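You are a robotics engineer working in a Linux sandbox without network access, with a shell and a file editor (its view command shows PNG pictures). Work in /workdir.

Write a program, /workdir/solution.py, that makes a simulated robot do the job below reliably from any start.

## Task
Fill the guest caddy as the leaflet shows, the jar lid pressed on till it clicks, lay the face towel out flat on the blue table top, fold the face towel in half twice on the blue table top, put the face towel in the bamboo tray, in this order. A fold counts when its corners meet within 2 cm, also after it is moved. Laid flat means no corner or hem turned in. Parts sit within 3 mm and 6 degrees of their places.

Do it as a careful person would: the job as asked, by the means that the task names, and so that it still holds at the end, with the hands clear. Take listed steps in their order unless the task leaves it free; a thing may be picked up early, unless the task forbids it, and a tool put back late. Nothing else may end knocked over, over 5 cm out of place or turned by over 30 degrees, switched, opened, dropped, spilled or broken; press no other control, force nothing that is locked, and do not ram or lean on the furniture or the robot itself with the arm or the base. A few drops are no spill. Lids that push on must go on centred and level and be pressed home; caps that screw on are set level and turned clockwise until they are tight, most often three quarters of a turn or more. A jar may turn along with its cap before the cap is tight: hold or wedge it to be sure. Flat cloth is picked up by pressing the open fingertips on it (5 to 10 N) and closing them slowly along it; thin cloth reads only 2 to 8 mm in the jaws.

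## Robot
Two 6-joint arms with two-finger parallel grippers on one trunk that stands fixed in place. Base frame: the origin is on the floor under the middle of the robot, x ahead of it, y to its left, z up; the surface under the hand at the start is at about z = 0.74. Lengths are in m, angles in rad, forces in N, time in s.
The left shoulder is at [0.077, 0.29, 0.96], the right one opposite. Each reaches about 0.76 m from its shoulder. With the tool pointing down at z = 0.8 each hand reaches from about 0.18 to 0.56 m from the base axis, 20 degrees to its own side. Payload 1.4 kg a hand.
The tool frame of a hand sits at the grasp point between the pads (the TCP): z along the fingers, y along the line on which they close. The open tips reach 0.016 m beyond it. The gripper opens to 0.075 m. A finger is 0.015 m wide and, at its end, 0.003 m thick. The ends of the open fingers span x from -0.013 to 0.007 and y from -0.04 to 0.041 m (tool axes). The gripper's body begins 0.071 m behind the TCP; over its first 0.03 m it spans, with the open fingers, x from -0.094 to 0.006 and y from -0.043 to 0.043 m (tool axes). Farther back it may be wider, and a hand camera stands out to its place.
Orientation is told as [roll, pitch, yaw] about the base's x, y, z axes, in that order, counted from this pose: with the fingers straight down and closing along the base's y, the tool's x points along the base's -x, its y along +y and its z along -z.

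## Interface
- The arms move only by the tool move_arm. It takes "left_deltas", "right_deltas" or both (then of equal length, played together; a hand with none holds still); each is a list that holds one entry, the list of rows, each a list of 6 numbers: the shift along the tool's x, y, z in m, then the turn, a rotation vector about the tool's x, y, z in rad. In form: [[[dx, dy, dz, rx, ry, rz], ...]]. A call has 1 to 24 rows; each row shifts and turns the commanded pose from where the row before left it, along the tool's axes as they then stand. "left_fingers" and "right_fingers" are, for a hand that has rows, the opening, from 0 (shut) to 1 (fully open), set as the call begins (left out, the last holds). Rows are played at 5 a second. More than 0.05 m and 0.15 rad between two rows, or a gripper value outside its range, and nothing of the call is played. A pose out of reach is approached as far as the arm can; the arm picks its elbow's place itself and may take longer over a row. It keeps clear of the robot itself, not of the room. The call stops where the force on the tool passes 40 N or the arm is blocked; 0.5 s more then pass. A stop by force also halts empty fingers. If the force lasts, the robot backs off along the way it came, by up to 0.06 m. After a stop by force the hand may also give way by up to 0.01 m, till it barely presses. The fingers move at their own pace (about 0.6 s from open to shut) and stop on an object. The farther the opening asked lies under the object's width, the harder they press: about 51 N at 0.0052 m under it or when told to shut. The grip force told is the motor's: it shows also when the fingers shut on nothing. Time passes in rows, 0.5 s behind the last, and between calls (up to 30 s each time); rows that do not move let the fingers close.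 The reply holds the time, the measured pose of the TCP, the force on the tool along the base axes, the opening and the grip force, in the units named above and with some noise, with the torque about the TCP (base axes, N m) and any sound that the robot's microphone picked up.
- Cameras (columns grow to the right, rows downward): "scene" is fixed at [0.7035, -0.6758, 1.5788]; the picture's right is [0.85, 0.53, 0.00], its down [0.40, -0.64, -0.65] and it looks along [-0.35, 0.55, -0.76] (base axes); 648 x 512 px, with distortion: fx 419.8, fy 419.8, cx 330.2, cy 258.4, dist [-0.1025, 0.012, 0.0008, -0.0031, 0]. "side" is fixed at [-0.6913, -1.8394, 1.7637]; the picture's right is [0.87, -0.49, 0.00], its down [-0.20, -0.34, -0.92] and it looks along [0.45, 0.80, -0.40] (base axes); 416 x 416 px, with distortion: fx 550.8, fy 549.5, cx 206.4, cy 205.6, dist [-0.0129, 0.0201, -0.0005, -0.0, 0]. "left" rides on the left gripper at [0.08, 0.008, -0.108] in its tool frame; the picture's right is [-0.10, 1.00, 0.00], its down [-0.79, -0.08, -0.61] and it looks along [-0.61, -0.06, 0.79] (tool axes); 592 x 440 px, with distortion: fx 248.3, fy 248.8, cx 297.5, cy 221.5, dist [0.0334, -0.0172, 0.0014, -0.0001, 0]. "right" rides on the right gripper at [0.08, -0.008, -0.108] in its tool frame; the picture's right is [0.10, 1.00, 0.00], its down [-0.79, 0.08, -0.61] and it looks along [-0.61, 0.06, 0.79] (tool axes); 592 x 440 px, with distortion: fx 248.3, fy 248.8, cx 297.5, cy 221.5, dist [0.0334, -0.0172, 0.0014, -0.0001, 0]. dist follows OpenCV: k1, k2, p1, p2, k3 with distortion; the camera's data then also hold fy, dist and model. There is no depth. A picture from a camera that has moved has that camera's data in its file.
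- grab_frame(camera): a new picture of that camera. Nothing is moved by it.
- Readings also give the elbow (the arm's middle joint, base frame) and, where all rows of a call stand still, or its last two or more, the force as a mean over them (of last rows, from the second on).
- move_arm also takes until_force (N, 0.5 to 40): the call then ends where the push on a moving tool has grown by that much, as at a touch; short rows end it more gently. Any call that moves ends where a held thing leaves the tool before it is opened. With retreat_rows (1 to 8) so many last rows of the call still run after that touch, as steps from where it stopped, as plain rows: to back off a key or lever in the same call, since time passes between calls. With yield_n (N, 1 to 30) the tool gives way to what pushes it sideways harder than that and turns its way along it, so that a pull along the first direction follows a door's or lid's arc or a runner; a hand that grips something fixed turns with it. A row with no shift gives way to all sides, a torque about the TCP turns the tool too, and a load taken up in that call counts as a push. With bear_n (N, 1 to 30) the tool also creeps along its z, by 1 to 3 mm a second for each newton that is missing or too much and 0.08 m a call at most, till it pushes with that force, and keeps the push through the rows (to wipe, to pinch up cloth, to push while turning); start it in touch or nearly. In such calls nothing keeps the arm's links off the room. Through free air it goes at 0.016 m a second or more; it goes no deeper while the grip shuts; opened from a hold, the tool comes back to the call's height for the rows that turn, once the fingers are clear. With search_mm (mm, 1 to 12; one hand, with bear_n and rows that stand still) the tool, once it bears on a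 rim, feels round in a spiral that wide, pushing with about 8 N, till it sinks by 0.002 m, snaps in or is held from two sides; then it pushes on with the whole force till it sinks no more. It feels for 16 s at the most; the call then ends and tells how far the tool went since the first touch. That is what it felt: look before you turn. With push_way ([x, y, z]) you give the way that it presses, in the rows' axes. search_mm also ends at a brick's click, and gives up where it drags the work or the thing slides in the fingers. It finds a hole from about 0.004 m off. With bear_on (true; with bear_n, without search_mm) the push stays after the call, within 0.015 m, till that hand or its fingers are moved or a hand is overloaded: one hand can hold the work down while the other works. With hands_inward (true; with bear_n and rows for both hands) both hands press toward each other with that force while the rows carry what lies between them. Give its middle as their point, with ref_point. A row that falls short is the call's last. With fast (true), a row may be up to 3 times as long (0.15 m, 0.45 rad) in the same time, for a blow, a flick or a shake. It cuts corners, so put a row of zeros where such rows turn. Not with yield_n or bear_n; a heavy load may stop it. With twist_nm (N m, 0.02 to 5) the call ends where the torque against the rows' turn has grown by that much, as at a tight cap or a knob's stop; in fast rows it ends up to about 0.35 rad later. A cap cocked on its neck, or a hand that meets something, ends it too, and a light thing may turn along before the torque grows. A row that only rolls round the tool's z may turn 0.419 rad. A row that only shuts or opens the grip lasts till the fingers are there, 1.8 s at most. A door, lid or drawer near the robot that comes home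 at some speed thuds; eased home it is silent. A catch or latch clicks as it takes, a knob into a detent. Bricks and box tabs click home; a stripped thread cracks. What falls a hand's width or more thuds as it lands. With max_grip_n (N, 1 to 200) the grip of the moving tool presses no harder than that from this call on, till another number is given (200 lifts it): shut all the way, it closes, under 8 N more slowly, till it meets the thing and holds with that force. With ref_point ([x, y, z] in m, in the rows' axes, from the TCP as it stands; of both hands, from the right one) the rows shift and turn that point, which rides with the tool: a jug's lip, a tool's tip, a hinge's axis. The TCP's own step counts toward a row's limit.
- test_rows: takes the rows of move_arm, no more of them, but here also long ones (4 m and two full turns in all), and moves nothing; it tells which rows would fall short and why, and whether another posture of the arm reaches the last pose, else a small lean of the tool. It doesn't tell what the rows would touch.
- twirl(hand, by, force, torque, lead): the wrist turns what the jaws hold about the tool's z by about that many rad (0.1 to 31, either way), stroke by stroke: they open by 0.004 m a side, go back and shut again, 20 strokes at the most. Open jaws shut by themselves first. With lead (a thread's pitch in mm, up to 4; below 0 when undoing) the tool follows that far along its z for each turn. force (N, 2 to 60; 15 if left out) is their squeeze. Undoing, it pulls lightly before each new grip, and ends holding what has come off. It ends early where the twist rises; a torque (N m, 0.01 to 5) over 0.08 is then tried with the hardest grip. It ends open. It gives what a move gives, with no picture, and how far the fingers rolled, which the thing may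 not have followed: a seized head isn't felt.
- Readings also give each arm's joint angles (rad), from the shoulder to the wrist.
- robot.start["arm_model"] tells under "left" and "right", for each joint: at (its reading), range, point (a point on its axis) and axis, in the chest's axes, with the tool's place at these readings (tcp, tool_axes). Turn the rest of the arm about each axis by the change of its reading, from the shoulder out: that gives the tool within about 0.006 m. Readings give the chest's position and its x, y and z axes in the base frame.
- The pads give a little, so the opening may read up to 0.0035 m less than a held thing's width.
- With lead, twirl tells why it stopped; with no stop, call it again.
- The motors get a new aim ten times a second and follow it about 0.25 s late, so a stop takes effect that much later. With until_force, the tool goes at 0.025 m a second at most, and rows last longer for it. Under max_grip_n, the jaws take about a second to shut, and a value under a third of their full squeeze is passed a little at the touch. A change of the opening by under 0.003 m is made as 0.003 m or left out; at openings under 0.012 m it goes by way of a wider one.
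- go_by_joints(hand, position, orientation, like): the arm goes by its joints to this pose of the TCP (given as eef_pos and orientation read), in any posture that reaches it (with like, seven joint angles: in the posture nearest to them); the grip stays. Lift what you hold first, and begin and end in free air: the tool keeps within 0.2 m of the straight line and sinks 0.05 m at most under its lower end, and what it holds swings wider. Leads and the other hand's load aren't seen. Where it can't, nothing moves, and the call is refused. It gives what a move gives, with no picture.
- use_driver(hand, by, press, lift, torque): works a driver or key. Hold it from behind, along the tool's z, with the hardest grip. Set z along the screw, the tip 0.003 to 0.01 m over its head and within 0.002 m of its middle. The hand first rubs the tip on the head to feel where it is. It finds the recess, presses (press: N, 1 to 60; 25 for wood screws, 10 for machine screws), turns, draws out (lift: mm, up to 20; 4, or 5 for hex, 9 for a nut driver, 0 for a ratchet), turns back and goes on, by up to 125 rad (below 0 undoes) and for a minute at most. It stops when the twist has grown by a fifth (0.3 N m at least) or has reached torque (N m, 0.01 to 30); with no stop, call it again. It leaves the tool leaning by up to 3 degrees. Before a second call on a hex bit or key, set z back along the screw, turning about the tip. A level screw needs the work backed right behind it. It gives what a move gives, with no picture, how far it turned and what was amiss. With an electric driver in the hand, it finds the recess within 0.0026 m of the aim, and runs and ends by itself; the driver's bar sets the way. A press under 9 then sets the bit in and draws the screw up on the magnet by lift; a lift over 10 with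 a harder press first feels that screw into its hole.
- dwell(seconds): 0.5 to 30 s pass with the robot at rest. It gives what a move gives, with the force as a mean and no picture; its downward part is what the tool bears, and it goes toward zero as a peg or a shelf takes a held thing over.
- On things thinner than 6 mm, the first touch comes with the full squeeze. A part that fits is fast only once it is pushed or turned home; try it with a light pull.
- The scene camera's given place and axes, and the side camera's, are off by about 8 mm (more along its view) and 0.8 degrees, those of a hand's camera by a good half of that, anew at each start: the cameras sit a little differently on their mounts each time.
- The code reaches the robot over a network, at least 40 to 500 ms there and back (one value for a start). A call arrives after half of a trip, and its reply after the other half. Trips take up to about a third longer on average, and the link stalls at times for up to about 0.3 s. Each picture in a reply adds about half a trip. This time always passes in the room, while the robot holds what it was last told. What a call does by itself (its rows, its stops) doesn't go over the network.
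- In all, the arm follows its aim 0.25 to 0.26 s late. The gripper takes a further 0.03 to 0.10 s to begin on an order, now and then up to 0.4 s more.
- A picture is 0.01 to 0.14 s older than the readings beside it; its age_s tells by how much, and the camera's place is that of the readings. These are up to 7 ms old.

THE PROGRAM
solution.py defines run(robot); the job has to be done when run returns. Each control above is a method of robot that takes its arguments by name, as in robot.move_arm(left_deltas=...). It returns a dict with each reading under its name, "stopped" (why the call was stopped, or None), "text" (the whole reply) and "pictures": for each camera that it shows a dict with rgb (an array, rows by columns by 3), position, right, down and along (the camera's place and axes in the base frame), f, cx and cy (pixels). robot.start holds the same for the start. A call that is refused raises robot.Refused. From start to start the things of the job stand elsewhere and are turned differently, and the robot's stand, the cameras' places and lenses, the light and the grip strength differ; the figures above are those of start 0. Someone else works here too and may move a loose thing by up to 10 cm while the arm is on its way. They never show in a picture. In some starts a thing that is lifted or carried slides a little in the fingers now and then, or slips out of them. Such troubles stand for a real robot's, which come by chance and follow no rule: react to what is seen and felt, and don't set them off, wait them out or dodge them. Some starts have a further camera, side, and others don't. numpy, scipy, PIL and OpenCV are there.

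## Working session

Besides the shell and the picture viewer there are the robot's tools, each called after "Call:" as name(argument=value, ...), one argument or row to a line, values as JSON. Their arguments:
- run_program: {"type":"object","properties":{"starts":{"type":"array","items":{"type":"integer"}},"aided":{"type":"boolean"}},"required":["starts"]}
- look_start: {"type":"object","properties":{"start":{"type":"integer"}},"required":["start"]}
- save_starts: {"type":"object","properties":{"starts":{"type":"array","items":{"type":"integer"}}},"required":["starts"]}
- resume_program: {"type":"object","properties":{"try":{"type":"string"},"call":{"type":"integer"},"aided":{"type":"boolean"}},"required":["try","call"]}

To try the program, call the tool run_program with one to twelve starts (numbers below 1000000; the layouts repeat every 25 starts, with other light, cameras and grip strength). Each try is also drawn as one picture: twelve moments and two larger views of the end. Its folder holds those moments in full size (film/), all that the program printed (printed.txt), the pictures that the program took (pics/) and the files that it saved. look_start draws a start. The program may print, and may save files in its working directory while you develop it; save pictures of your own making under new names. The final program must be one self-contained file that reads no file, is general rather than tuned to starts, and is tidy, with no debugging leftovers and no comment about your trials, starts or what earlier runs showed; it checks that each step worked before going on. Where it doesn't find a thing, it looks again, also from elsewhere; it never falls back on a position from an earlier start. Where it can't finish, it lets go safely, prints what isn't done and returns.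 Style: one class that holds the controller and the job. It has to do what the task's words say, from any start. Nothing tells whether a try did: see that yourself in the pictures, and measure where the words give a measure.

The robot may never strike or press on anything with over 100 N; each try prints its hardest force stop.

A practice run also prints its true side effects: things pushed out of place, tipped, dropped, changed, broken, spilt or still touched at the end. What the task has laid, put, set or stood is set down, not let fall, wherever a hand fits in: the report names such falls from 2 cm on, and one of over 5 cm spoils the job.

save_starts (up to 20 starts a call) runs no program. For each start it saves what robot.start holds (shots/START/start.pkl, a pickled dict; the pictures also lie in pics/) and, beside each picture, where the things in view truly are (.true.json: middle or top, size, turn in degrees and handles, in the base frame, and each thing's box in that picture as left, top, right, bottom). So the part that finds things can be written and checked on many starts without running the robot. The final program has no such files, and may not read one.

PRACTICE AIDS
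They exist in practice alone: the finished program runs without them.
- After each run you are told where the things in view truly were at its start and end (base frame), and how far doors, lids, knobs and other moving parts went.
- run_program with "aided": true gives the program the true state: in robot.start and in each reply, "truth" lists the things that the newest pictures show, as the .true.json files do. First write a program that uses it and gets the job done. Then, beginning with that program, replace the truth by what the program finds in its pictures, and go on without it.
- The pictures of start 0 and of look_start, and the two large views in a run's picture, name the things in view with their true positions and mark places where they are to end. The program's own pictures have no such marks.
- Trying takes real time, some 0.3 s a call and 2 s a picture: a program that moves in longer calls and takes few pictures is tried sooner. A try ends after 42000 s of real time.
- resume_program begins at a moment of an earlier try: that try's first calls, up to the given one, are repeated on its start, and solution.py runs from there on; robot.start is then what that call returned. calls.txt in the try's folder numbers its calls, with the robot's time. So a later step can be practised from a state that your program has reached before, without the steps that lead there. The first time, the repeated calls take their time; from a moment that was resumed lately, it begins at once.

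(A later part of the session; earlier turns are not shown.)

```bash
cd /workdir/dev; python t_lay2.py 052 053 054 055 | awk '{ pl=$7; pr=$8; tl=$10; tr=$11; k=""; 
 d=tl-pl; while(d>3.14159)d-=6.28318; while(d<-3.14159)d+=6.28318;
 print $0, "turn", sprintf("%.1f",d)}' > /tmp/lays.txt; wc -l /tmp/lays.txt; awk '$1<0.955' /tmp/lays.txt | cut -c1-175; echo; awk '$1>=0.955{k=sprintf("%.0f %.0f",$7/1.57,$8/1.57); n[k]++} END{for(k in n)print "good put",k,n[k]}' /tmp/lays.txt;  awk '$1<0.955{k=sprintf("%.0f %.0f",$7/1.57,$8/1.57); n[k]++} END{for(k in n)print "bad put",k,n[k]}' /tmp/lays.txt
```

```text
182 /tmp/lays.txt
0.17 from 0.35 54_165@22 lay15 put  0.01 -1.56 take  0.27  0.36 pitch 0.00 0.00 d  2  9 j2.7, 2.2 len 86 140 hem 116 yaw -0.43 x 465 417 z [314, 48, 80, 5] turn 0.3
0.54 from 0.31 53_126@21 lay1 put -1.59 -0.01 take -1.74  1.25 pitch 0.00 0.00 d 28 12 j3.6, 3.6 len 238 130 hem 273 yaw -0.17 x 325 279 z [12, 11, 0, 0] turn -0.1
0.54 from 0.38 55_155@495 lay5 put  1.56 -0.01 take -0.36 -0.96 pitch -0.40 0.00 d  7 20 j3.3, 5.9 len 286 57 hem 257 yaw  0.02 x 364 368 z [0, 0, 0, -1] turn -1.9
0.55 from 0.31 54_176@21 lay1 put -1.59 -0.01 take -1.77  1.36 pitch 0.00 0.00 d 16 10 j4.2, 3.3 len 279 124 hem 268 yaw -0.07 x 309 290 z [0, 0, 0, 8] turn -0.2
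0.58 from 0.31 55_251@21 lay1 put -1.59 -0.01 take -1.72  1.38 pitch 0.00 0.00 d 13 10 j4.0, 3.3 len 281 115 hem 279 yaw -0.01 x 296 294 z [0, 12, 0, 2] turn -0.1
0.59 from 0.31 55_276@21 lay1 put -1.59 -0.01 take -1.73  1.39 pitch 0.00 0.00 d 14 10 j4.2, 4.0 len 278 116 hem 266 yaw -0.06 x 310 295 z [0, 0, 0, 2] turn -0.1
0.59 from 0.59 55_276@54 lay1 put -1.59 -0.01 take -2.05  0.17 pitch 0.00 0.00 d 13 11 j4.0, 4.0 len 283 108 hem 271 yaw -0.02 x 301 295 z [0, 5, 0, 0] turn -0.5
0.60 from 0.31 54_226@21 lay1 put -1.59 -0.01 take -1.73  1.41 pitch 0.00 0.00 d 24  2 j3.1, 3.6 len 289 136 hem 268 yaw -0.07 x 313 293 z [0, 8, 0, 0] turn -0.1
0.64 from 0.35 53_132@171 lay7 put -1.59 -0.01 take -1.90  1.35 pitch 0.00 0.00 d 11 14 j4.1, 4.8 len 286 116 hem 274 yaw -0.05 x 282 267 z [7, 3, 1, 0] turn -0.3
0.69 from 0.42 53_128@167 lay3 put -1.79 -1.76 take -0.21 -0.55 pitch 0.00 -0.40 d 20 23 j2.5, 3.0 len 269 286 hem 257 yaw  1.10 x 345 574 z [26, 0, 5, 38] turn 1.6
0.69 from 0.49 54_190@297 lay15 put -1.59 -0.01 take -1.76 -0.69 pitch 0.00 0.00 d  3 13 j3.8, 2.9 len 291 217 hem 232 yaw -0.07 x 287 271 z [0, 11, 3, 5] turn -0.2
0.71 from 0.49 53_140@331 lay15 put  0.01  1.59 take -0.32  1.72 pitch 0.00 0.00 d  4 41 j3.9, 2.9 len 295 146 hem 260 yaw  0.37 x 215 310 z [1, 0, 0, 17] turn -0.3
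0.73 from 0.84 53_144@546 lay19 put  0.01  1.59 take  0.03  1.53 pitch 0.00 0.00 d 21  7 j5.8, 8.6 len 194 221 hem 290 yaw -0.05 x 304 289 z [-96, -87, 0, 0] turn 0.0
0.75 from 0.42 53_126@322 lay1 put  0.01  1.59 take -0.79  0.87 pitch 0.00 0.00 d 17 23 j2.7, 2.7 len 238 153 hem 282 yaw  0.13 x 295 333 z [21, 26, 1, 0] turn -0.8
0.75 from 0.81 52_102@326 lay2 put -1.59  1.59 take -1.70  1.63 pitch 0.00 0.00 d 42 16 j4.4, 4.4 len 121 289 hem 287 yaw -0.47 x 426 296 z [0, 8, 1, 0] turn -0.1
0.80 from 0.49 53_131@46 lay6 put  0.01 -0.01 take -0.34  0.26 pitch -0.20 -0.20 d  5  4 j2.7, 4.6 len 255 244 hem 257 yaw -0.03 x 240 232 z [14, 28, 0, 0] turn -0.4
0.82 from 0.47 55_169@231 lay19 put -1.59 -0.01 take -1.77  0.22 pitch 0.00 0.00 d 17 20 j5.0, 3.2 len 262 204 hem 251 yaw -0.22 x 363 309 z [0, 1, 0, 6] turn -0.2
0.82 from 0.88 53_144@339 lay19 put -1.59 -0.01 take -1.33  0.24 pitch 0.00 0.00 d  3 10 j5.8, 3.6 len 206 229 hem 279 yaw  0.08 x 288 309 z [-1, 8, 0, 0] turn 0.3
0.83 from 0.48 55_265@336 lay15 put  1.56 -0.01 take -1.18 -1.11 pitch -0.60 0.00 d 40 22 j3.1, 7.3 len 294 175 hem 269 yaw  0.20 x 260 314 z [0, 0, 0, 11] turn -2.7
0.83 from 0.58 53_132@411 lay7 put -1.59 -0.01 take -0.91  0.73 pitch 0.00 0.00 d 14 13 j6.9, 4.1 len 237 197 hem 285 yaw  0.04 x 291 301 z [21, 4, 0, 0] turn 0.7
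0.83 from 0.74 53_128@225 lay3 put -1.79 -0.21 take -0.34  1.04 pitch 0.00 0.00 d 15 12 j2.7, 4.0 len 177 295 hem 282 yaw -0.53 x 343 201 z [8, 2, 0, 16] turn 1.4
0.83 from 0.84 52_102@194 lay2 put -1.59  1.59 take -1.40  1.65 pitch 0.00 0.00 d 43 19 j5.2, 4.1 len 136 291 hem 289 yaw -0.29 x 379 296 z [0, 0, 0, 0] turn 0.2
0.83 from 0.88 53_144@400 lay19 put -1.59  1.59 take -1.64  1.42 pitch 0.00 0.00 d  8 10 j4.6, 5.0 len 222 225 hem 291 yaw  0.02 x 354 359 z [6, 6, 0, 0] turn -0.0
0.84 from 0.34 55_281@452 lay6 put  0.01  1.59 take  0.26  2.19 pitch -0.20 0.00 d 42 23 j2.5, 9.5 len 150 288 hem 237 yaw -0.25 x 296 237 z [5, 0, 0, 0] turn 0.2
0.84 from 0.49 53_126@175 lay1 put  0.01  1.59 take -1.01  0.73 pitch 0.00 0.00 d 13 11 j3.6, 3.8 len 186 234 hem 278 yaw  0.03 x 317 325 z [7, 31, 3, 0] turn -1.0
0.84 from 0.87 53_144@518 lay19 put -1.59 -0.01 take -1.44 -0.10 pitch 0.00 0.00 d 11 14 j5.5, 4.3 len 228 216 hem 281 yaw -0.08 x 297 274 z [1, -5, 0, 1] turn 0.2
0.86 from 0.33 53_143@165 lay18 put  0.01 -1.56 take  0.10  0.25 pitch 0.00 0.00 d  3  2 j3.0, 3.9 len 296 202 hem 268 yaw  0.10 x 275 301 z [9, 0, 0, 2] turn 0.1
0.86 from 0.96 52_101@202 lay1 put  0.01  1.59 take -0.08  1.12 pitch 0.00 0.00 d  3 18 j3.4, 4.2 len 207 224 hem 277 yaw  0.17 x 293 340 z [24, 6, 0, 0] turn -0.1
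0.86 from 0.96 53_143@229 lay18 put -1.59 -0.01 take  0.00  1.49 pitch 0.00 0.00 d  2  8 j2.9, 3.4 len 240 202 hem 277 yaw -0.12 x 328 296 z [35, 26, 1, 0] turn 1.6
0.87 from 0.82 55_169@255 lay19 put -1.59 -0.01 take -1.75 -0.23 pitch 0.00 0.00 d 38  8 j2.9, 4.7 len 297 190 hem 292 yaw -0.09 x 334 308 z [4, 0, 0, 6] turn -0.2
0.88 from 0.53 53_144@310 lay19 put  0.01  1.59 take -0.29  1.44 pitch 0.00 0.00 d 26  6 j7.7, 3.4 len 178 228 hem 280 yaw  0.06 x 315 332 z [0, 20, 1, 0] turn -0.3
0.88 from 0.82 53_144@366 lay19 put -1.59  1.59 take -0.90  1.66 pitch 0.00 0.00 d 11  6 j3.1, 5.5 len 228 205 hem 284 yaw -0.12 x 369 334 z [21, 6, 0, 0] turn 0.7
0.88 from 0.83 53_144@426 lay19 put  0.01  1.59 take  0.02  1.65 pitch 0.00 0.00 d  5  5 j3.1, 4.1 len 228 206 hem 281 yaw  0.08 x 331 353 z [15, 6, 0, 0] turn 0.0
0.88 from 0.88 53_144@460 lay19 put  0.01  1.59 take -0.04  1.56 pitch 0.00 0.00 d  7  1 j3.1, 4.6 len 249 235 hem 276 yaw  0.13 x 327 363 z [23, 6, 0, 0] turn -0.1
0.89 from 0.83 55_265@364 lay15 put -1.59 -0.01 take -1.65 -0.10 pitch 0.00 0.00 d 10 24 j3.7, 6.1 len 288 193 hem 275 yaw  0.09 x 292 318 z [0, 8, 0, 0] turn -0.1
0.90 from 0.48 53_145@278 lay20 put -1.59 -1.56 take -1.62 -1.22 pitch 0.00 0.00 d 43  3 j4.4, 3.6 len 167 281 hem 263 yaw -0.26 x 363 296 z [9, 0, 0, 3] turn -0.0
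0.92 from 0.54 53_126@46 lay1 put -1.59 -0.01 take -2.50 -0.10 pitch 0.00 0.00 d 12 15 j5.9, 3.8 len 246 294 hem 285 yaw -0.06 x 289 273 z [6, 4, 0, 0] turn -0.9
0.92 from 0.86 53_143@281 lay18 put -1.59  1.59 take -1.54  1.37 pitch 0.00 0.00 d 16 14 j6.0, 3.9 len 282 220 hem 286 yaw  0.27 x 268 343 z [0, 22, 0, 0] turn 0.1
0.92 from 0.89 55_265@389 lay15 put  0.01  1.59 take -0.13  1.38 pitch 0.00 0.00 d 15 12 j4.1, 4.6 len 292 206 hem 288 yaw  0.21 x 278 337 z [0, 0, 0, 0] turn -0.1
0.92 from 0.91 55_265@500 lay15 put -1.59  1.59 take -1.69  1.48 pitch 0.00 0.00 d 14 17 j4.3, 4.4 len 288 215 hem 291 yaw  0.10 x 293 323 z [0, 0, 0, 0] turn -0.1
0.92 from 0.92 55_265@446 lay15 put -1.59  1.59 take -1.76  1.50 pitch 0.00 0.00 d 16 10 j4.3, 4.6 len 289 202 hem 288 yaw  0.13 x 295 332 z [0, 0, 0, 0] turn -0.2
0.94 from 0.31 54_151@18 lay1 put -1.59 -0.01 take -1.77  1.70 pitch 0.00 0.00 d 11 21 j3.4, 3.9 len 287 222 hem 247 yaw  0.00 x 301 302 z [0, 0, 0, 0] turn -0.2
0.94 from 0.44 55_251@468 lay1 put  0.01 -0.01 take -1.73 -0.47 pitch 0.00 0.00 d 11 17 j2.3, 3.6 len 292 278 hem 270 yaw  0.04 x 297 308 z [0, 8, 0, 0] turn -1.7
0.94 from 0.48 54_226@319 lay1 put -1.59 -0.01 take -1.45 -0.06 pitch 0.00 0.00 d 13 12 j3.1, 2.9 len 285 285 hem 267 yaw -0.13 x 300 265 z [0, 12, 9, 0] turn 0.1
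0.95 from 0.31 54_201@18 lay1 put -1.59 -0.01 take -1.73  1.52 pitch 0.00 0.00 d 13 16 j3.2, 4.2 len 294 268 hem 276 yaw -0.05 x 296 282 z [0, 11, 0, 0] turn -0.1
0.95 from 0.35 55_265@21 lay15 put  0.01 -1.56 take  0.24  0.36 pitch 0.00 0.00 d 14  9 j2.6, 2.4 len 293 278 hem 275 yaw  0.10 x 277 305 z [11, 24, 0, 0] turn 0.2
0.95 from 0.53 55_153@169 lay3 put -1.79  1.39 take -2.21  1.65 pitch 0.00 0.00 d  5 19 j4.1, 3.5 len 275 287 hem 281 yaw -0.15 x 324 282 z [4, 7, 5, 0] turn -0.4
0.95 from 0.57 53_144@229 lay19 put -1.59 -0.01 take -0.81  0.65 pitch 0.00 0.00 d  0 13 j3.4, 4.3 len 287 256 hem 270 yaw -0.16 x 316 274 z [3, -59, 0, 0] turn 0.8
0.95 from 0.99 53_142@637 lay17 put -1.59 -0.01 take -1.53  0.13 pitch 0.00 0.00 d  8 15 j3.9, 2.8 len 290 268 hem 280 yaw -0.06 x 282 266 z [1, 5, 1, 0] turn 0.1

good put -1 -1 25
good put 1 1 3
good put -0 1 1
good put 0 -0 2
good put 0 -1 8
good put -1 1 57
good put 1 -1 1
good put 0 1 12
good put -1 -0 24
bad put -1 -1 2
bad put 0 -0 2
bad put 0 -1 3
bad put -1 1 8
bad put 1 -0 2
bad put 0 1 10
bad put -1 -0 22
```

```bash
cd /workdir; ls; wc -l src/*.py; cat src/70_towel.py
```

```text
__pycache__
dev
pics
runs
shots
solution.py
src
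start0
view
    28 src/00_head.py
   139 src/10_geom.py
   117 src/20_shapes.py
   318 src/30_vision.py
   220 src/35_cloth.py
   123 src/37_body.py
   217 src/50_core.py
   130 src/55_move.py
   138 src/57_plan.py
   133 src/60_find.py
   327 src/65_parts.py
   521 src/70_towel.py
    30 src/90_job.py
  2441 total

    # ------------------------------------------------------------------------ handling cloth

    def see_towel(self, points, z=CLOTH):
        """The towel's whole outline, from as many places as that takes; it is expected at points."""
        views, cloth = [], None
        for hand in ("right", "left") * 3:
            wider = points + 0.02 * unit(points - points.mean(0))
            self.park(OTHER[hand])
            self.travel({hand: self.vantage(hand, np.insert(wider, 2, TABLE, 1))}, OPENING)
            views.append(self.look(hand))
            cloth = cloth_outline(views, z)
            if cloth is None:
                points = self.towel_place() + [0.03, 0.15 * (len(views) % 3 - 1)]
            elif cloth.seen.mean() < 0.985:
                beyond = cloth.points[~cloth.seen][::5]
                points = np.vstack([beyond + 0.02 * unit(beyond - cloth.middle), cloth.points[::60]])
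            elif len(views) < 2 and all(neat_corners(cloth, lie) is None for lie in (FLAT, HALF, QUARTER)):
                points = cloth.points[::20]
            else:
                break
        if cloth is None:
            raise Trouble("cannot find the towel")
        low, high = cloth.points.min(0), cloth.points.max(0)
        self.heap = solid(at((low + high) / 2, TABLE), np.eye(3), (*(high - low) / 2, 0.04))
        return cloth

    def towel_place(self):
        """Corners of the freest square for the flat towel: near left, near right, far right and
        far left."""
        solids, best = self.solids(), (-np.inf, None)
        columns = [Record(**{**vars(box), "half": box.half + 0.1 * UP}) for box in solids]
        square = TOWEL / 2 * np.array([[-1, 1], [-1, -1], [1, -1], [1, 1]])
        sheet = block(square[1:3, 0] + [0.0, DRAG / 2], square[2:, 1], (0.0, 0.0), 0.02)
        camera = block((-0.025, 0.045), (0.21, 0.26), (0.075, 0.075))   # as the left side is taken
        shoulders = np.array([self.arms[hand].points[0, :2] for hand in HANDS + HANDS[::-1]])
        edge = self.table_front or self.things["tray"].p[0] - SHAPES["tray"].size[0]
        front = max(edge + 0.01, STAND.half[0] + 0.03)
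        wanted = [0.025 if box is self.leaflet else 0.02 + 1.3 * box.half[2] for box in solids]
        for x, y, yaw in product(front + np.arange(0.15, 0.24, 0.005), np.arange(-0.3, 0.15, 0.007),
                                 (0.0, -0.1, 0.1, -0.2)):
            corners = square @ yawed(yaw)[:2, :2].T + [x, y]
            far = norm(corners - shoulders).max()
            near = corners[:, 0].min()
            value = min(near - front, 0.022) + 0.15 * min(near, 0.28) - 0.4 * max(far - 0.62, 0.0) \
                - 0.01 * far - 0.04 * abs(yaw)
            if value > best[0]:
                room = gaps(sheet @ yawed(yaw).T + [x, y, CLOTH], columns)
                value -= (0.4 * np.maximum(wanted - room, 0) + 2 * np.maximum(0.008 - room, 0)).sum()
                value -= 0.5 * max(0.01 - gaps(camera @ yawed(yaw).T + [x, y, CLOTH], solids).min(), 0)
                best = max(best, (value, corners), key=lambda option: option[0])
        return best[1]

    def tip(self, hand):
        p, axes = self.pose(hand)
        return p + axes @ TIP

    def attitude(self, hand):
        """Yaw, pitch and roll of a hand."""
        p, axes = self.pose(hand)
        yaw, roll, back = Rotation.from_matrix(axes @ DOWN).as_euler("ZXY")
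        return np.array([self.facing(hand, p, yaw), -back, roll])

    def facing(self, hand, p, yaw):
        """The same yaw, counted within half a turn of the arm's bearing."""
        return self.bearing(hand, p) + wrap(yaw - self.bearing(hand, p))

    def spot(self, hand, corners, tip, yaw, roll=0.0, opening=PINCH, pitches=PITCHES, but=()):
        """The fingers' ends at a place by some corners, the hand as upright as can be; or None."""
        yaw = self.facing(hand, tip, yaw)
        for pitch in sorted(pitches, key=abs):
            if self.room(hand, tip_at(tip, tool_axes(yaw, pitch, roll)), opening, 0.04,
                         self.solids(*but)) > 0.006:
                return Record(corners=[Record(**vars(corner)) for corner in corners], tip=tip,
                              attitude=np.array([yaw, pitch, roll]),
                              cost=abs(pitch) + 0.1 * abs(yaw - self.bearing(hand, tip)))
        return None

    def aloft(self, hand, tips, attitudes):
        """Poses with the fingers' ends at the tips, leaning where the arm needs it."""
        def pose(i, lean):
            across = turned_left(unit(tips[i][:2] - self.arms[hand].points[0, :2]))
            return tip_at(tips[i], rot(-lean * at(across, 0.0)) @ tool_axes(*attitudes[i]))

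        def least_lean(i):
            leans = sorted(np.arange(-0.6, 1.5, 0.1), key=abs)
            for solids in (self.solids("tray"), []):
                for lean in leans:
                    if self.room(hand, pose(i, lean), 0.01, 0.0, solids) > 0.005:
                        return lean
            return 0.0

        leans = np.array([least_lean(i) for i in range(len(tips))])
        slope = 0.1 * np.abs(np.arange(len(tips))[:, None] - np.arange(len(tips)))
        leans = np.maximum((leans - slope).max(1), 0.0) + np.minimum((leans + slope).min(1), 0.0)
        return [pose(i, lean) for i, lean in enumerate(leans)]

    def carry(self, lines, attitudes, step, **options):
        """Takes the fingers' ends along lines of as many points, in step with each other, while
        each hand turns evenly to an attitude."""
        lines = {hand: np.array([self.tip(hand), *line]) for hand, line in lines.items()}
        turns = {hand: (self.attitude(hand), attitudes[hand]) for hand in lines}
        run = np.cumsum([0.0, *np.max([norm(np.diff(line, axis=0)) for line in lines.values()], 0)])
        count = max(run[-1] / step, *(norm(last - first) / 0.12 for first, last in turns.values()))
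        shares = np.linspace(0.0, 1.0, int(count) + 2)[1:]
        stop = self.move({hand: self.aloft(
            hand, np.column_stack([np.interp(shares * run[-1], run, values) for values in line.T]),
            turns[hand][0] + np.outer(shares, turns[hand][1] - turns[hand][0]))
            for hand, line in lines.items()}, step=0.07, **options)
        if stop:
            raise Trouble(stop)

    def sight(self, spots, finder, opening=PINCH):
        """Looks at the spots' corners from just above, and moves the spots along with them."""
        for _ in range(2):
            self.travel({hand: self.aloft(
                hand, [at(np.mean([c.xy + INSET * c.inward for c in spot.corners], 0), CLOTH + 0.055)],
                [spot.attitude * [1, 1, 0]])[0] for hand, spot in spots.items()}, opening)
            moved = 0.0
            for hand, spot in spots.items():
                view, shifts = self.look(hand), []
                for corner in spot.corners:
                    with suppress(Trouble):
                        shifts.append(finder(view, corner) - corner.xy)
                if not shifts:
                    raise Trouble("the towel is not where it was seen")
                agree = norm(shifts[0] - shifts[-1]) < 0.018
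                shift = np.mean(shifts, 0) if agree else min(shifts, key=norm)
                spot.tip, moved = spot.tip + at(shift, 0.0), max(moved, norm(shift))
                for corner in spot.corners:
                    corner.xy = corner.xy + shift
            if moved < 0.015:
                break

    def press_on(self, poses, opening, force, over):
        """Sets open fingers down at poses, from a well found place so high over them."""
        self.move({hand: [raised(pose, 0.04), raised(pose, over)] for hand, pose in poses.items()},
                  step=0.02, fingers=dict.fromkeys(poses, opening))
        for hand, pose in poses.items():
            self.settle(hand, raised(pose, over), 0.0015, 2)
        stop = self.move({hand: [pose] for hand, pose in poses.items()}, step=0.008, press=force,
                         rest=1)
        if stop:
            raise Trouble(stop)

    def holds_cloth(self, hand, layers=1):
        return SQUEEZED[layers] < self.reading[hand + "_opening"] < 0.02

    def pinch(self, spots, finder=near_corner, tries=3, opening=PINCH):
        """Presses the open fingers on the cloth and shuts them; after a miss, farther in."""
        for _ in range(tries):
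            self.sight(spots, finder, opening)
            poses = {hand: pose_of(spot) for hand, spot in spots.items()}
            self.press_on(poses, opening, 6.0, 0.03)
            self.grip(dict.fromkeys(spots, 0.0), max_grip_n=50.0)
            self.move({hand: [raised(pose, 0.015)] for hand, pose in poses.items()}, step=0.01)
            spots = {hand: spot for hand, spot in spots.items() if not self.holds_cloth(hand)}
            if not spots:
                return
            self.withdraw(spots)
            for spot in spots.values():
                spot.tip = spot.tip + at(0.006 * np.mean([c.inward for c in spot.corners], 0), 0.0)
        raise Trouble("missed the towel")

    def scoop(self, spot, inward, layers, opening, deeper, shares=(0.7, 0.42, 0.0)):
        """The right hand takes all layers at an edge: the hand leans, and its lower finger slides
        along the table under the edge while the fingers shut, so much deeper than where the upper
        one came down.  Gives the way from the spot's corner to the fingers."""
        hand, thickness, roll = "right", LAYER * layers, spot.attitude[2]
        self.sight({hand: spot}, partial(square_corner, z=TABLE + thickness / 2 + 0.002), OPENING)
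        p, axes = pose_of(spot)
        slide = opening * np.cos(roll) + deeper

        def pose(share):
            lower = at(((1 - share) * slide - 0.008) * inward, 0.0 if share else 0.8 * thickness - 0.002)
            return p + lower + max(share * opening, 0.004) / 2 * np.sign(roll) * axes[:, 1], axes

        self.press_on({hand: pose(1.0)}, opening, 7.0, thickness + 0.004)
        for share in shares:
            q = reach(self.true_arm(hand), *pose(share))[0]
            way = q + self.give(hand, q, -7.0 * UP) - self.aims[hand]
            steps = np.minimum(np.arange(1, 4 if share else 5) / (3 if len(shares) > 1 else 2), 1.0)
            stop = self.play({hand: self.aims[hand] + np.outer(steps, way)}, {hand: share * opening},
                             max_grip_n=50.0)
            if stop:
                break
        if stop or not self.holds_cloth(hand, layers) or self.reading[hand + "_opening"] > 0.011:
            self.let_slip({hand: -0.8 * slide * inward})
            raise Trouble(stop or "missed a layer of the towel")
        return self.tip(hand)[:2] - spot.corners[0].xy

    def edge_spot(self, corner, inward, along, far, roll, opening):
        """Where the right hand begins to scoop an edge, so far along it from a corner."""
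        spot = self.spot("right", [Record(xy=corner, inward=unit(inward + along))],
                         at(corner + far * along, TABLE), heading(np.sign(roll) * inward) - np.pi / 2,
                         roll, opening, but=["tray"])
        if spot is None:
            raise Trouble("no way to take the towel's edge")
        self.park("left")
        return spot

    def let_slip(self, outwards, opening=0.03):
        """Opens the fingers a little and draws them off the cloth, so far outwards and then up."""
        self.grip(dict.fromkeys(outwards, opening), rows=2)
        self.carry({hand: [self.tip(hand) + at(share * way, rise)
                           for share, rise in ((0.45, 0.003), (1.0, 0.015), (1.3, 0.06))]
                    for hand, way in outwards.items()},
                   {hand: self.attitude(hand) for hand in outwards}, 0.009)

    def withdraw(self, hands):
        """Opens the fingers and lifts the hands clear of the cloth."""
        self.grip(dict.fromkeys(hands, PINCH), rows=2)
        self.move({hand: [self.lifted(hand, self.pose(hand), 0.84)] for hand in hands}, step=0.02)

    def put_cloth_down(self, square, ends=HANDS):
        """Draws out over the square what still hangs from the hands, and lets go of it; ends
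        tells which hand goes to the near left corner and which to the near right."""
        hanging = [hand for hand in HANDS if self.holds_cloth(hand) and self.tip(hand)[2] > TABLE + 0.04]
        lines, ahead = {}, unit(square[3] - square[0])
        for hand, corner in zip(ends, corners_of(square)):
            # Cloth that hangs from one corner is drawn on the slant, which squares one of its hems.
            way, most = (ahead, 0.24) if len(hanging) > 1 else (1.13 * corner.inward - 0.2 * ahead, 0.34)
            xy, z = corner.xy + 0.04 * corner.inward, self.tip(hand)[2]
            far = next((far for far in np.arange(min(z - TABLE, most), 0.0, -0.02)
                        if norm(xy + far * way - self.arms[hand].points[0, :2]) < 0.68), 0.0)
            lines[hand] = [at(xy + far * way, z), at(xy, TABLE + 0.02)]
        with suppress(Trouble):
            if hanging:
                self.carry({hand: lines[hand] for hand in hanging},
                           {hand: self.attitude(hand) * [1, 0, 0] for hand in hanging}, 0.02)
        with suppress(Trouble):
            self.withdraw(HANDS)

    # ------------------------------------------------------------------------ spreading the towel

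    def take_spot(self, hand, corner, twist, inset=INSET, but=()):
        return self.spot(hand, [corner], at(corner.xy + inset * corner.inward, CLOTH),
                         heading(corner.inward) + SIDE[hand] * twist, but=but)

    def put_spot(self, hand, corner, twist):
        """Where a hand that took a corner with this twist has it just above its place."""
        yaw = heading(corner.inward) + SIDE[hand] * twist
        shutting = yawed(yaw)[:2, 1]
        across = np.sign(shutting @ corner.inward) * shutting
        tip = at(corner.xy + (INSET + 0.003) * corner.inward + BITE * across, TABLE + 0.015)
        spot = self.spot(hand, [corner], tip, yaw, opening=0.025)
        return spot and Record(**vars(spot), outward=-0.018 * across)

    def pair(self, options):
        """The cheapest of each hand's options that keep the arms apart on their way; or None."""
        shares = np.linspace(0.0, 1.0, 4)
        for plan in sorted((dict(zip(options, choice)) for choice in product(*options.values())),
                           key=plan_cost):
            takes, puts = ([getattr(plan[hand], end) for hand in HANDS] for end in ("take", "put"))
            lines = swung([spot.tip for spot in takes], [spot.tip for spot in puts], shares)
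< truncated lines 281-298 >
...     if put:
                        cost *= max(1.0, end.turn / 1.6)
                        options[hand].append(Record(take=take, put=put,
                                                    cost=cost + take.cost + put.cost + 0.3 * over))
            plans.append(self.pair(options))
        return min(filter(None, plans), key=plan_cost, default=None)

    def best_lay(self, cloth, square):
        """The plan for the surest hem that needs little turning and was not tried in vain; or None."""
        best = (6.0, None)
        for hem in hems(cloth)[:8]:
            a, b = (end.xy for end in hem.ends)
            again = sum(norm((a + b) / 2 - middle) < 0.04 for middle in self.hems_tried)
            doubt = hem.doubt + again * (0.3 if cloth.area > 0.9 * TOWEL ** 2 else 1.2) \
                + 0.4 * abs(wrap(heading(b - a) - heading(square[1] - square[0])))
            plan = doubt < best[0] - 0.3 and self.plan_lay(hem, square)
            if plan and doubt + 0.4 * plan_cost(plan) < best[0]:
                best = doubt + 0.4 * plan_cost(plan), plan
        return best[1]

    def lay(self, plan, square):
        """Lifts the towel by a hem till it hangs, and draws it out on the table towards the robot."""
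        takes, puts = ({hand: getattr(plan[hand], end) for hand in HANDS} for end in ("take", "put"))
        ahead = unit(square[3] - square[0])
        lengths = {hand: (square[3] - puts[hand].tip[:2]) @ ahead for hand in HANDS}

        def over(hand, far, height):
            return at(puts[hand].tip[:2] + far * ahead, TABLE + height)

        beyond = next((far for far in np.arange(DRAG + 0.025, 0.02, -0.01) if all(
            norm((over(hand, lengths[hand] + far, 0.0) - self.arms[hand].points[0])[:2]) < 0.695
            for hand in HANDS)), 0.02)
        self.pinch(takes)
        lines = swung([self.tip(hand) for hand in HANDS], [over(hand, 0.12, 0.0) for hand in HANDS],
                      (0.0, 0.3, 0.65, 1.0))
        tops = {hand: np.array([(self.bearing(hand, over(hand, 0.3, 0.0)) + 2 * put.attitude[0]) / 3,
                                0.0, 0.0]) for hand, put in puts.items()}
        self.carry({hand: [*map(at, line, TABLE + np.array([0.06, 0.11, 0.15, 0.19])),
                           over(hand, 0.2, 0.33), over(hand, lengths[hand] + beyond, 0.31)]
                    for hand, line in zip(HANDS, lines)}, tops, 0.025, rest=6)
        self.carry({hand: [over(hand, *station) for station in (
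            (length + beyond, length + 0.025), (length + beyond - 0.005, length + 0.01),
            (length + beyond - 0.105, length - 0.035), (0.05, 0.04), (0.02, 0.02), (0.0, 0.015))]
            for hand, length in lengths.items()}, {hand: puts[hand].attitude for hand in HANDS}, 0.02)
        self.let_slip({hand: put.outward for hand, put in puts.items()})

    def tug(self, corners, square, height, end=None):
        """Lifts the towel so high by the first of the corners that a hand can take, and draws it
        to an end of the square's near side, by default that hand's own."""
        for corner in corners:
            hands = sorted(HANDS, key=lambda hand: norm(self.arms[hand].points[0, :2] - corner.xy))
            for hand, twist in product(hands, TWISTS):
                take = self.take_spot(hand, corner, twist, INSET + 0.004, ["tray"])
                if take:
                    self.park(OTHER[hand])
                    self.pinch({hand: take})
                    xy, middle = self.tip(hand)[:2], square.mean(0)
                    yaw = self.bearing(hand, middle) if height > 0.1 else take.attitude[0]
                    self.carry({hand: [at(xy + share * height * (middle - xy), TABLE + rise * height)
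                                       for share, rise in ((0.8, 0.4), (2.0, 1.0))]},
                               {hand: np.array([yaw, 0.0, 0.0])}, 0.025)
                    return self.put_cloth_down(square, HANDS[::1 if end in (None, hand) else -1])
        raise Trouble("no way to take the towel")

    def spread_out(self, cloth, square):
        """One step towards a flat towel: lays it out by a hem, draws in a hem that is too far off,
        or shakes other corners out."""
        plan = self.best_lay(cloth, square)
        if plan:
            self.hems_tried.append(np.mean([plan[hand].take.corners[0].xy for hand in HANDS], 0))
            self.lay(plan, square)
            self.hems_tried.append(square[:2].mean(0))
            return
        self.hems_tried, self.tugs = [], self.tugs + 1
        near = [hem for hem in hems(cloth)[:2] if hem.doubt < 2.5
                and unit(hem.ends[1].xy - hem.ends[0].xy) @ unit(square[1] - square[0]) > 0.5]
        if near and self.tugs % 3:
            hand, corner = max(zip(HANDS, near[0].ends),
                               key=lambda end: norm(self.arms[end[0]].points[0, :2] - end[1].xy))
            self.tug([corner], square, 0.05, hand)
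        else:
            corners = sorted(cloth_corners(cloth), key=lambda corner: corner.doubt)
            corners += [Record(xy=xy, inward=unit(cloth.middle - xy)) for xy in cloth.points[::120]]
            self.tug(np.roll(corners, -(self.tugs // 2 % 4)), square, 0.36)

    # ------------------------------------------------------------------------ folding the towel

    def crease_place(self, square):
        """The middle of the first crease and the way from there to the hems: close to the tray,
        and turned where the right hand needs that to get round the left end."""
        rim = self.things["tray"].p[1] + SHAPES["tray"].size[1]
        ahead = yawed(np.clip(2.5 * (rim + 0.34), 0.0, 0.3))[:2, 0]
        corner = [max(square[:2, 0].min(), STAND.half[0] + 0.15) + TOWEL * ahead[1],
                  max(rim + 0.045 - 0.075 * ahead[1], -0.36)]
        return corner + TOWEL / 2 * turned_left(ahead), ahead

    def side_spot(self, hand, ends, away):
        """Where a hand draws up a ridge across the middle of the side between two corners."""
        inward = -SIDE[hand] * turned_left(away)
        middle = (ends[0].xy + ends[1].xy) / 2
        ends = [Record(xy=middle + 0.151 * unit(end.xy - middle), inward=end.inward) for end in ends]
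        for inset, twist in SIDE_HOLDS:
            spot = self.spot(hand, ends, at(middle + 0.0025 * away + inset * inward, CLOTH),
                             heading(inward) + twist, pitches=(0.3, 0.45, 0.6, 0.7))
            if spot:
                return spot
        raise Trouble("no way to take the towel's side")

    def fold_once(self, flat, square, opening=0.04):
        """Both hands lift the towel by the middles of its sides and lay it down doubled, its
        crease towards the robot.  Gives the corners where it is to be expected."""
        corners, away = corners_of(flat), unit(flat[2:].sum(0) - flat[:2].sum(0))
        spots = {"left": self.side_spot("left", corners[::3], away),
                 "right": self.side_spot("right", corners[1:3], away)}
        self.pinch(spots, square_corner, 1, opening)
        if any(self.reading[hand + "_opening"] > 0.0065 for hand in HANDS):
            raise Trouble("the towel is pleated between the fingers")
        span = norm(self.tip("left") - self.tip("right"))
        crease, ahead = self.crease_place(square)
        left = turned_left(ahead)

        def along(*stations):
            return {hand: [at(crease + SIDE[hand] * span / 2 * left + far * ahead, TABLE + height)
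                           for far, height in stations] for hand in HANDS}

        def leaning(roll):
            return {hand: np.array([heading(ahead) - SIDE[hand] * np.pi / 2, spot.attitude[1],
                                    SIDE[hand] * roll]) for hand, spot in spots.items()}

        lines = swung([self.tip(hand) for hand in HANDS],
                      [line[0] for line in along((0.235, 0.0)).values()], (0.0, 0.0, 0.3, 0.65, 1.0))
        self.carry({hand: [*map(at, line, TABLE + np.array([0.06, 0.15, 0.165, 0.165, 0.165]))]
                    for hand, line in zip(HANDS, lines)}, leaning(0.2), 0.015, rest=6)
        self.carry(along((0.225, 0.15), (0.155, 0.118), (0.118, 0.1)), leaning(0.55), 0.012)
        self.carry(along((0.058, 0.045), (0.03, 0.024), (0.005, 0.016)), leaning(0.7), 0.012)
        self.let_slip({hand: -0.025 * ahead + SIDE[hand] * 0.012 * left for hand in HANDS})
        return crease + TOWEL / 2 * np.array([left, -left, ahead - left, ahead + left])

    def fold_again(self, half, square, opening=0.048, roll=0.25, deeper=0.006, far=0.05, pushed=0.022,
                   shares=(0.7, 0.42, 0.0)):
        """The right hand turns the left half of the doubled towel over onto the right half."""
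        hand, left = "right", unit(half[[0, 3]].sum(0) - half[1:3].sum(0))
        ahead = -turned_left(left)
        spot = self.edge_spot(half[3], -left, -ahead, far, -roll, opening)
        bite, beside = self.scoop(spot, -left, 2, opening, deeper, shares) @ np.array([-left, ahead]).T
        goal, start = Record(xy=half[2], inward=unit(left - ahead)), self.tip(hand)

        def arc(shares):
            end = at(goal.xy + (beside + 0.001) * ahead + (bite - pushed) * left, TABLE + 0.02)
            return [start + share * (end - start) + 0.095 * np.sin(np.pi * share) * UP
                    for share in shares]

        def leaning(roll):
            return {hand: np.array([*spot.attitude[:2], roll])}

        put_roll = next((roll for roll in np.arange(0.85, 0.35, -0.1) if self.room(
            hand, tip_at(arc([1.0])[0], tool_axes(*leaning(roll)[hand])), 0.024, 0.0,
            self.solids()) > 0.003), 0.35)
        self.carry({hand: arc(np.linspace(0.05, 0.5, 10))}, leaning(0.25), 0.015)
        goal.xy = square_corner(self.look(hand), goal, HALF.level)
        self.carry({hand: arc(np.linspace(0.55, 1.0, 10))}, leaning(put_roll), 0.012)
        self.let_slip({hand: -(bite + 0.004) * left}, 0.024)
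        return goal.xy + TOWEL / 2 * np.array([left - ahead, -ahead, 0 * ahead, left])

    def move_folded(self, quarter, middle, way, low, far=0.05, put_roll=0.7, opening=0.062, roll=0.38,
                    deeper=-0.002, shares=(0.7, 0.42, 0.0)):
        """Lifts the folded towel by its open side and draws it out round a middle, so that the way
        leads from that side to the crease; the fingers let go so low over the table."""
        hand, left = "right", unit(quarter[[0, 3]].sum(0) - quarter[1:3].sum(0))
        spot = self.edge_spot(quarter[2], left, turned_left(left), far, roll, opening)
        bite, beside = self.scoop(spot, left, 4, opening, deeper, shares) @ np.array(
            [left, turned_left(left)]).T
        tip, hanging = self.tip(hand), 0.15 - bite
        self.carry({hand: [tip + at(far * left, height) for far, height in
                           ((0.02, 0.06), (0.07, hanging + 0.01), (0.09, hanging + 0.05))]},
                   {hand: spot.attitude * [1, 1, 0.5]}, 0.015)
        end = middle + (bite - 0.074) * way + (beside - 0.074) * turned_left(way)

        def lead(stations, roll, step, **options):
            self.carry({hand: [at(end + share * hanging * way, TABLE + height)
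                               for share, height in stations]},
                       {hand: np.array([heading(way) - np.pi / 2, spot.attitude[1], roll])}, step,
                       **options)

        lead([(1.07, hanging + 0.06)], 0.3, 0.02, rest=3)
        lead([(1.07, hanging + 0.03), (0.84, 0.9 * hanging), (0.37, 0.47 * hanging),
              (0.13, low + 0.008), (0.0, low)], put_roll, 0.012)
        self.let_slip({hand: -(bite + 0.006) * way})
        return middle + 0.085 * np.array([[-1, 1], [-1, -1], [1, -1], [1, 1]])

    def even_out(self, quarter, square):
        """Lays the folded towel down anew: as it hangs, its layers slide into line."""
        left = unit(quarter[[0, 3]].sum(0) - quarter[1:3].sum(0))
        return self.move_folded(quarter, quarter.mean(0) + 0.02 * left, left, 0.022)

    def put_in_tray(self, quarter, square):
        hand, above = "right", self.things["tray"].p + [-0.07, 0.0, 0.22]
        self.travel({hand: self.lifted(hand, (above, tool_axes(0.0, 0.1)), 0.0)}, OPENING)
        if "tray" not in self.look(hand).landmarks:
            del self.things["tray"]
            self.find(["tray"], [hand])
        tray = self.things["tray"]
        ahead = yawed(wrap(heading(tray.axes[:, 0]), np.pi / 2))[:2, 0]
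        return self.move_folded(quarter, tray.p[:2] - 0.01 * ahead, ahead, 0.027)

    def off_tray(self, cloth):
        """How far each point of the outline lies outside the tray's rim."""
        tray = self.things["tray"]
        return np.abs((cloth.points - tray.p[:2]) @ tray.axes[:2, :2]).max(1) - SHAPES["tray"].size[0]

    def in_place(self, cloth, lie, slack):
        """Whether the towel is in the tray when stored, and else wholly on the table."""
        if lie is STORED:
            return self.off_tray(cloth).max() < 0.003 + slack
        overhang = (self.table_front or 0.0) - cloth.points[:, 0].min()
        return max(overhang - 0.005, -self.off_tray(cloth).min()) < 4 * slack + 0.01 * (lie is not FLAT)

    def shake_open(self, cloth, square):
        """Lifts a towel whose folding went wrong by the corner at which its layers are free."""
        way = np.array([np.sign(self.off_tray(cloth).mean()), -1.0])
        points = cloth.points[::40][np.argsort(-cloth.points[::40] @ way)]
        corners = sorted(cloth_corners(cloth), key=lambda corner: -corner.xy @ way)
        self.tug(corners + [Record(xy=xy, inward=unit(cloth.middle - xy)) for xy in points], square, 0.36)

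    def do_towel(self):
        """Looks after each step whether the towel lies as it should.  A step that has left it as it
        was is tried again; where it has come to lie otherwise, all begins anew."""
        steps = (self.fold_once, self.fold_again, self.even_out, self.put_in_tray)
        square = self.towel_place()
        points, done, tries = square + [0.04, 0.0], 0, 0
        for look in range(60):
            lie, slack = (FLAT, HALF, QUARTER, QUARTER, STORED)[done], 0.0002 * max(look - 25, 0)
            try:
                cloth = self.see_towel(points, lie.level)
                points, corners = cloth.points[::20], neat_corners(cloth, lie, slack)
                if corners is not None and self.in_place(cloth, lie, slack) and tries < 3:
                    if lie is STORED:
                        return
                    tries, self.hems_tried = tries + 1, []
                    points = steps[done](corners, square)
                    done, tries = done + 1, 0
                    continue
                points = square = self.towel_place()
                done, tries = 0, 0
                (self.spread_out if lie is FLAT else self.shake_open)(cloth, square)
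            except Trouble as trouble:
                print("Towel:", trouble)
                self.put_cloth_down(square)
        raise Trouble("the towel is not folded and in the tray")
```

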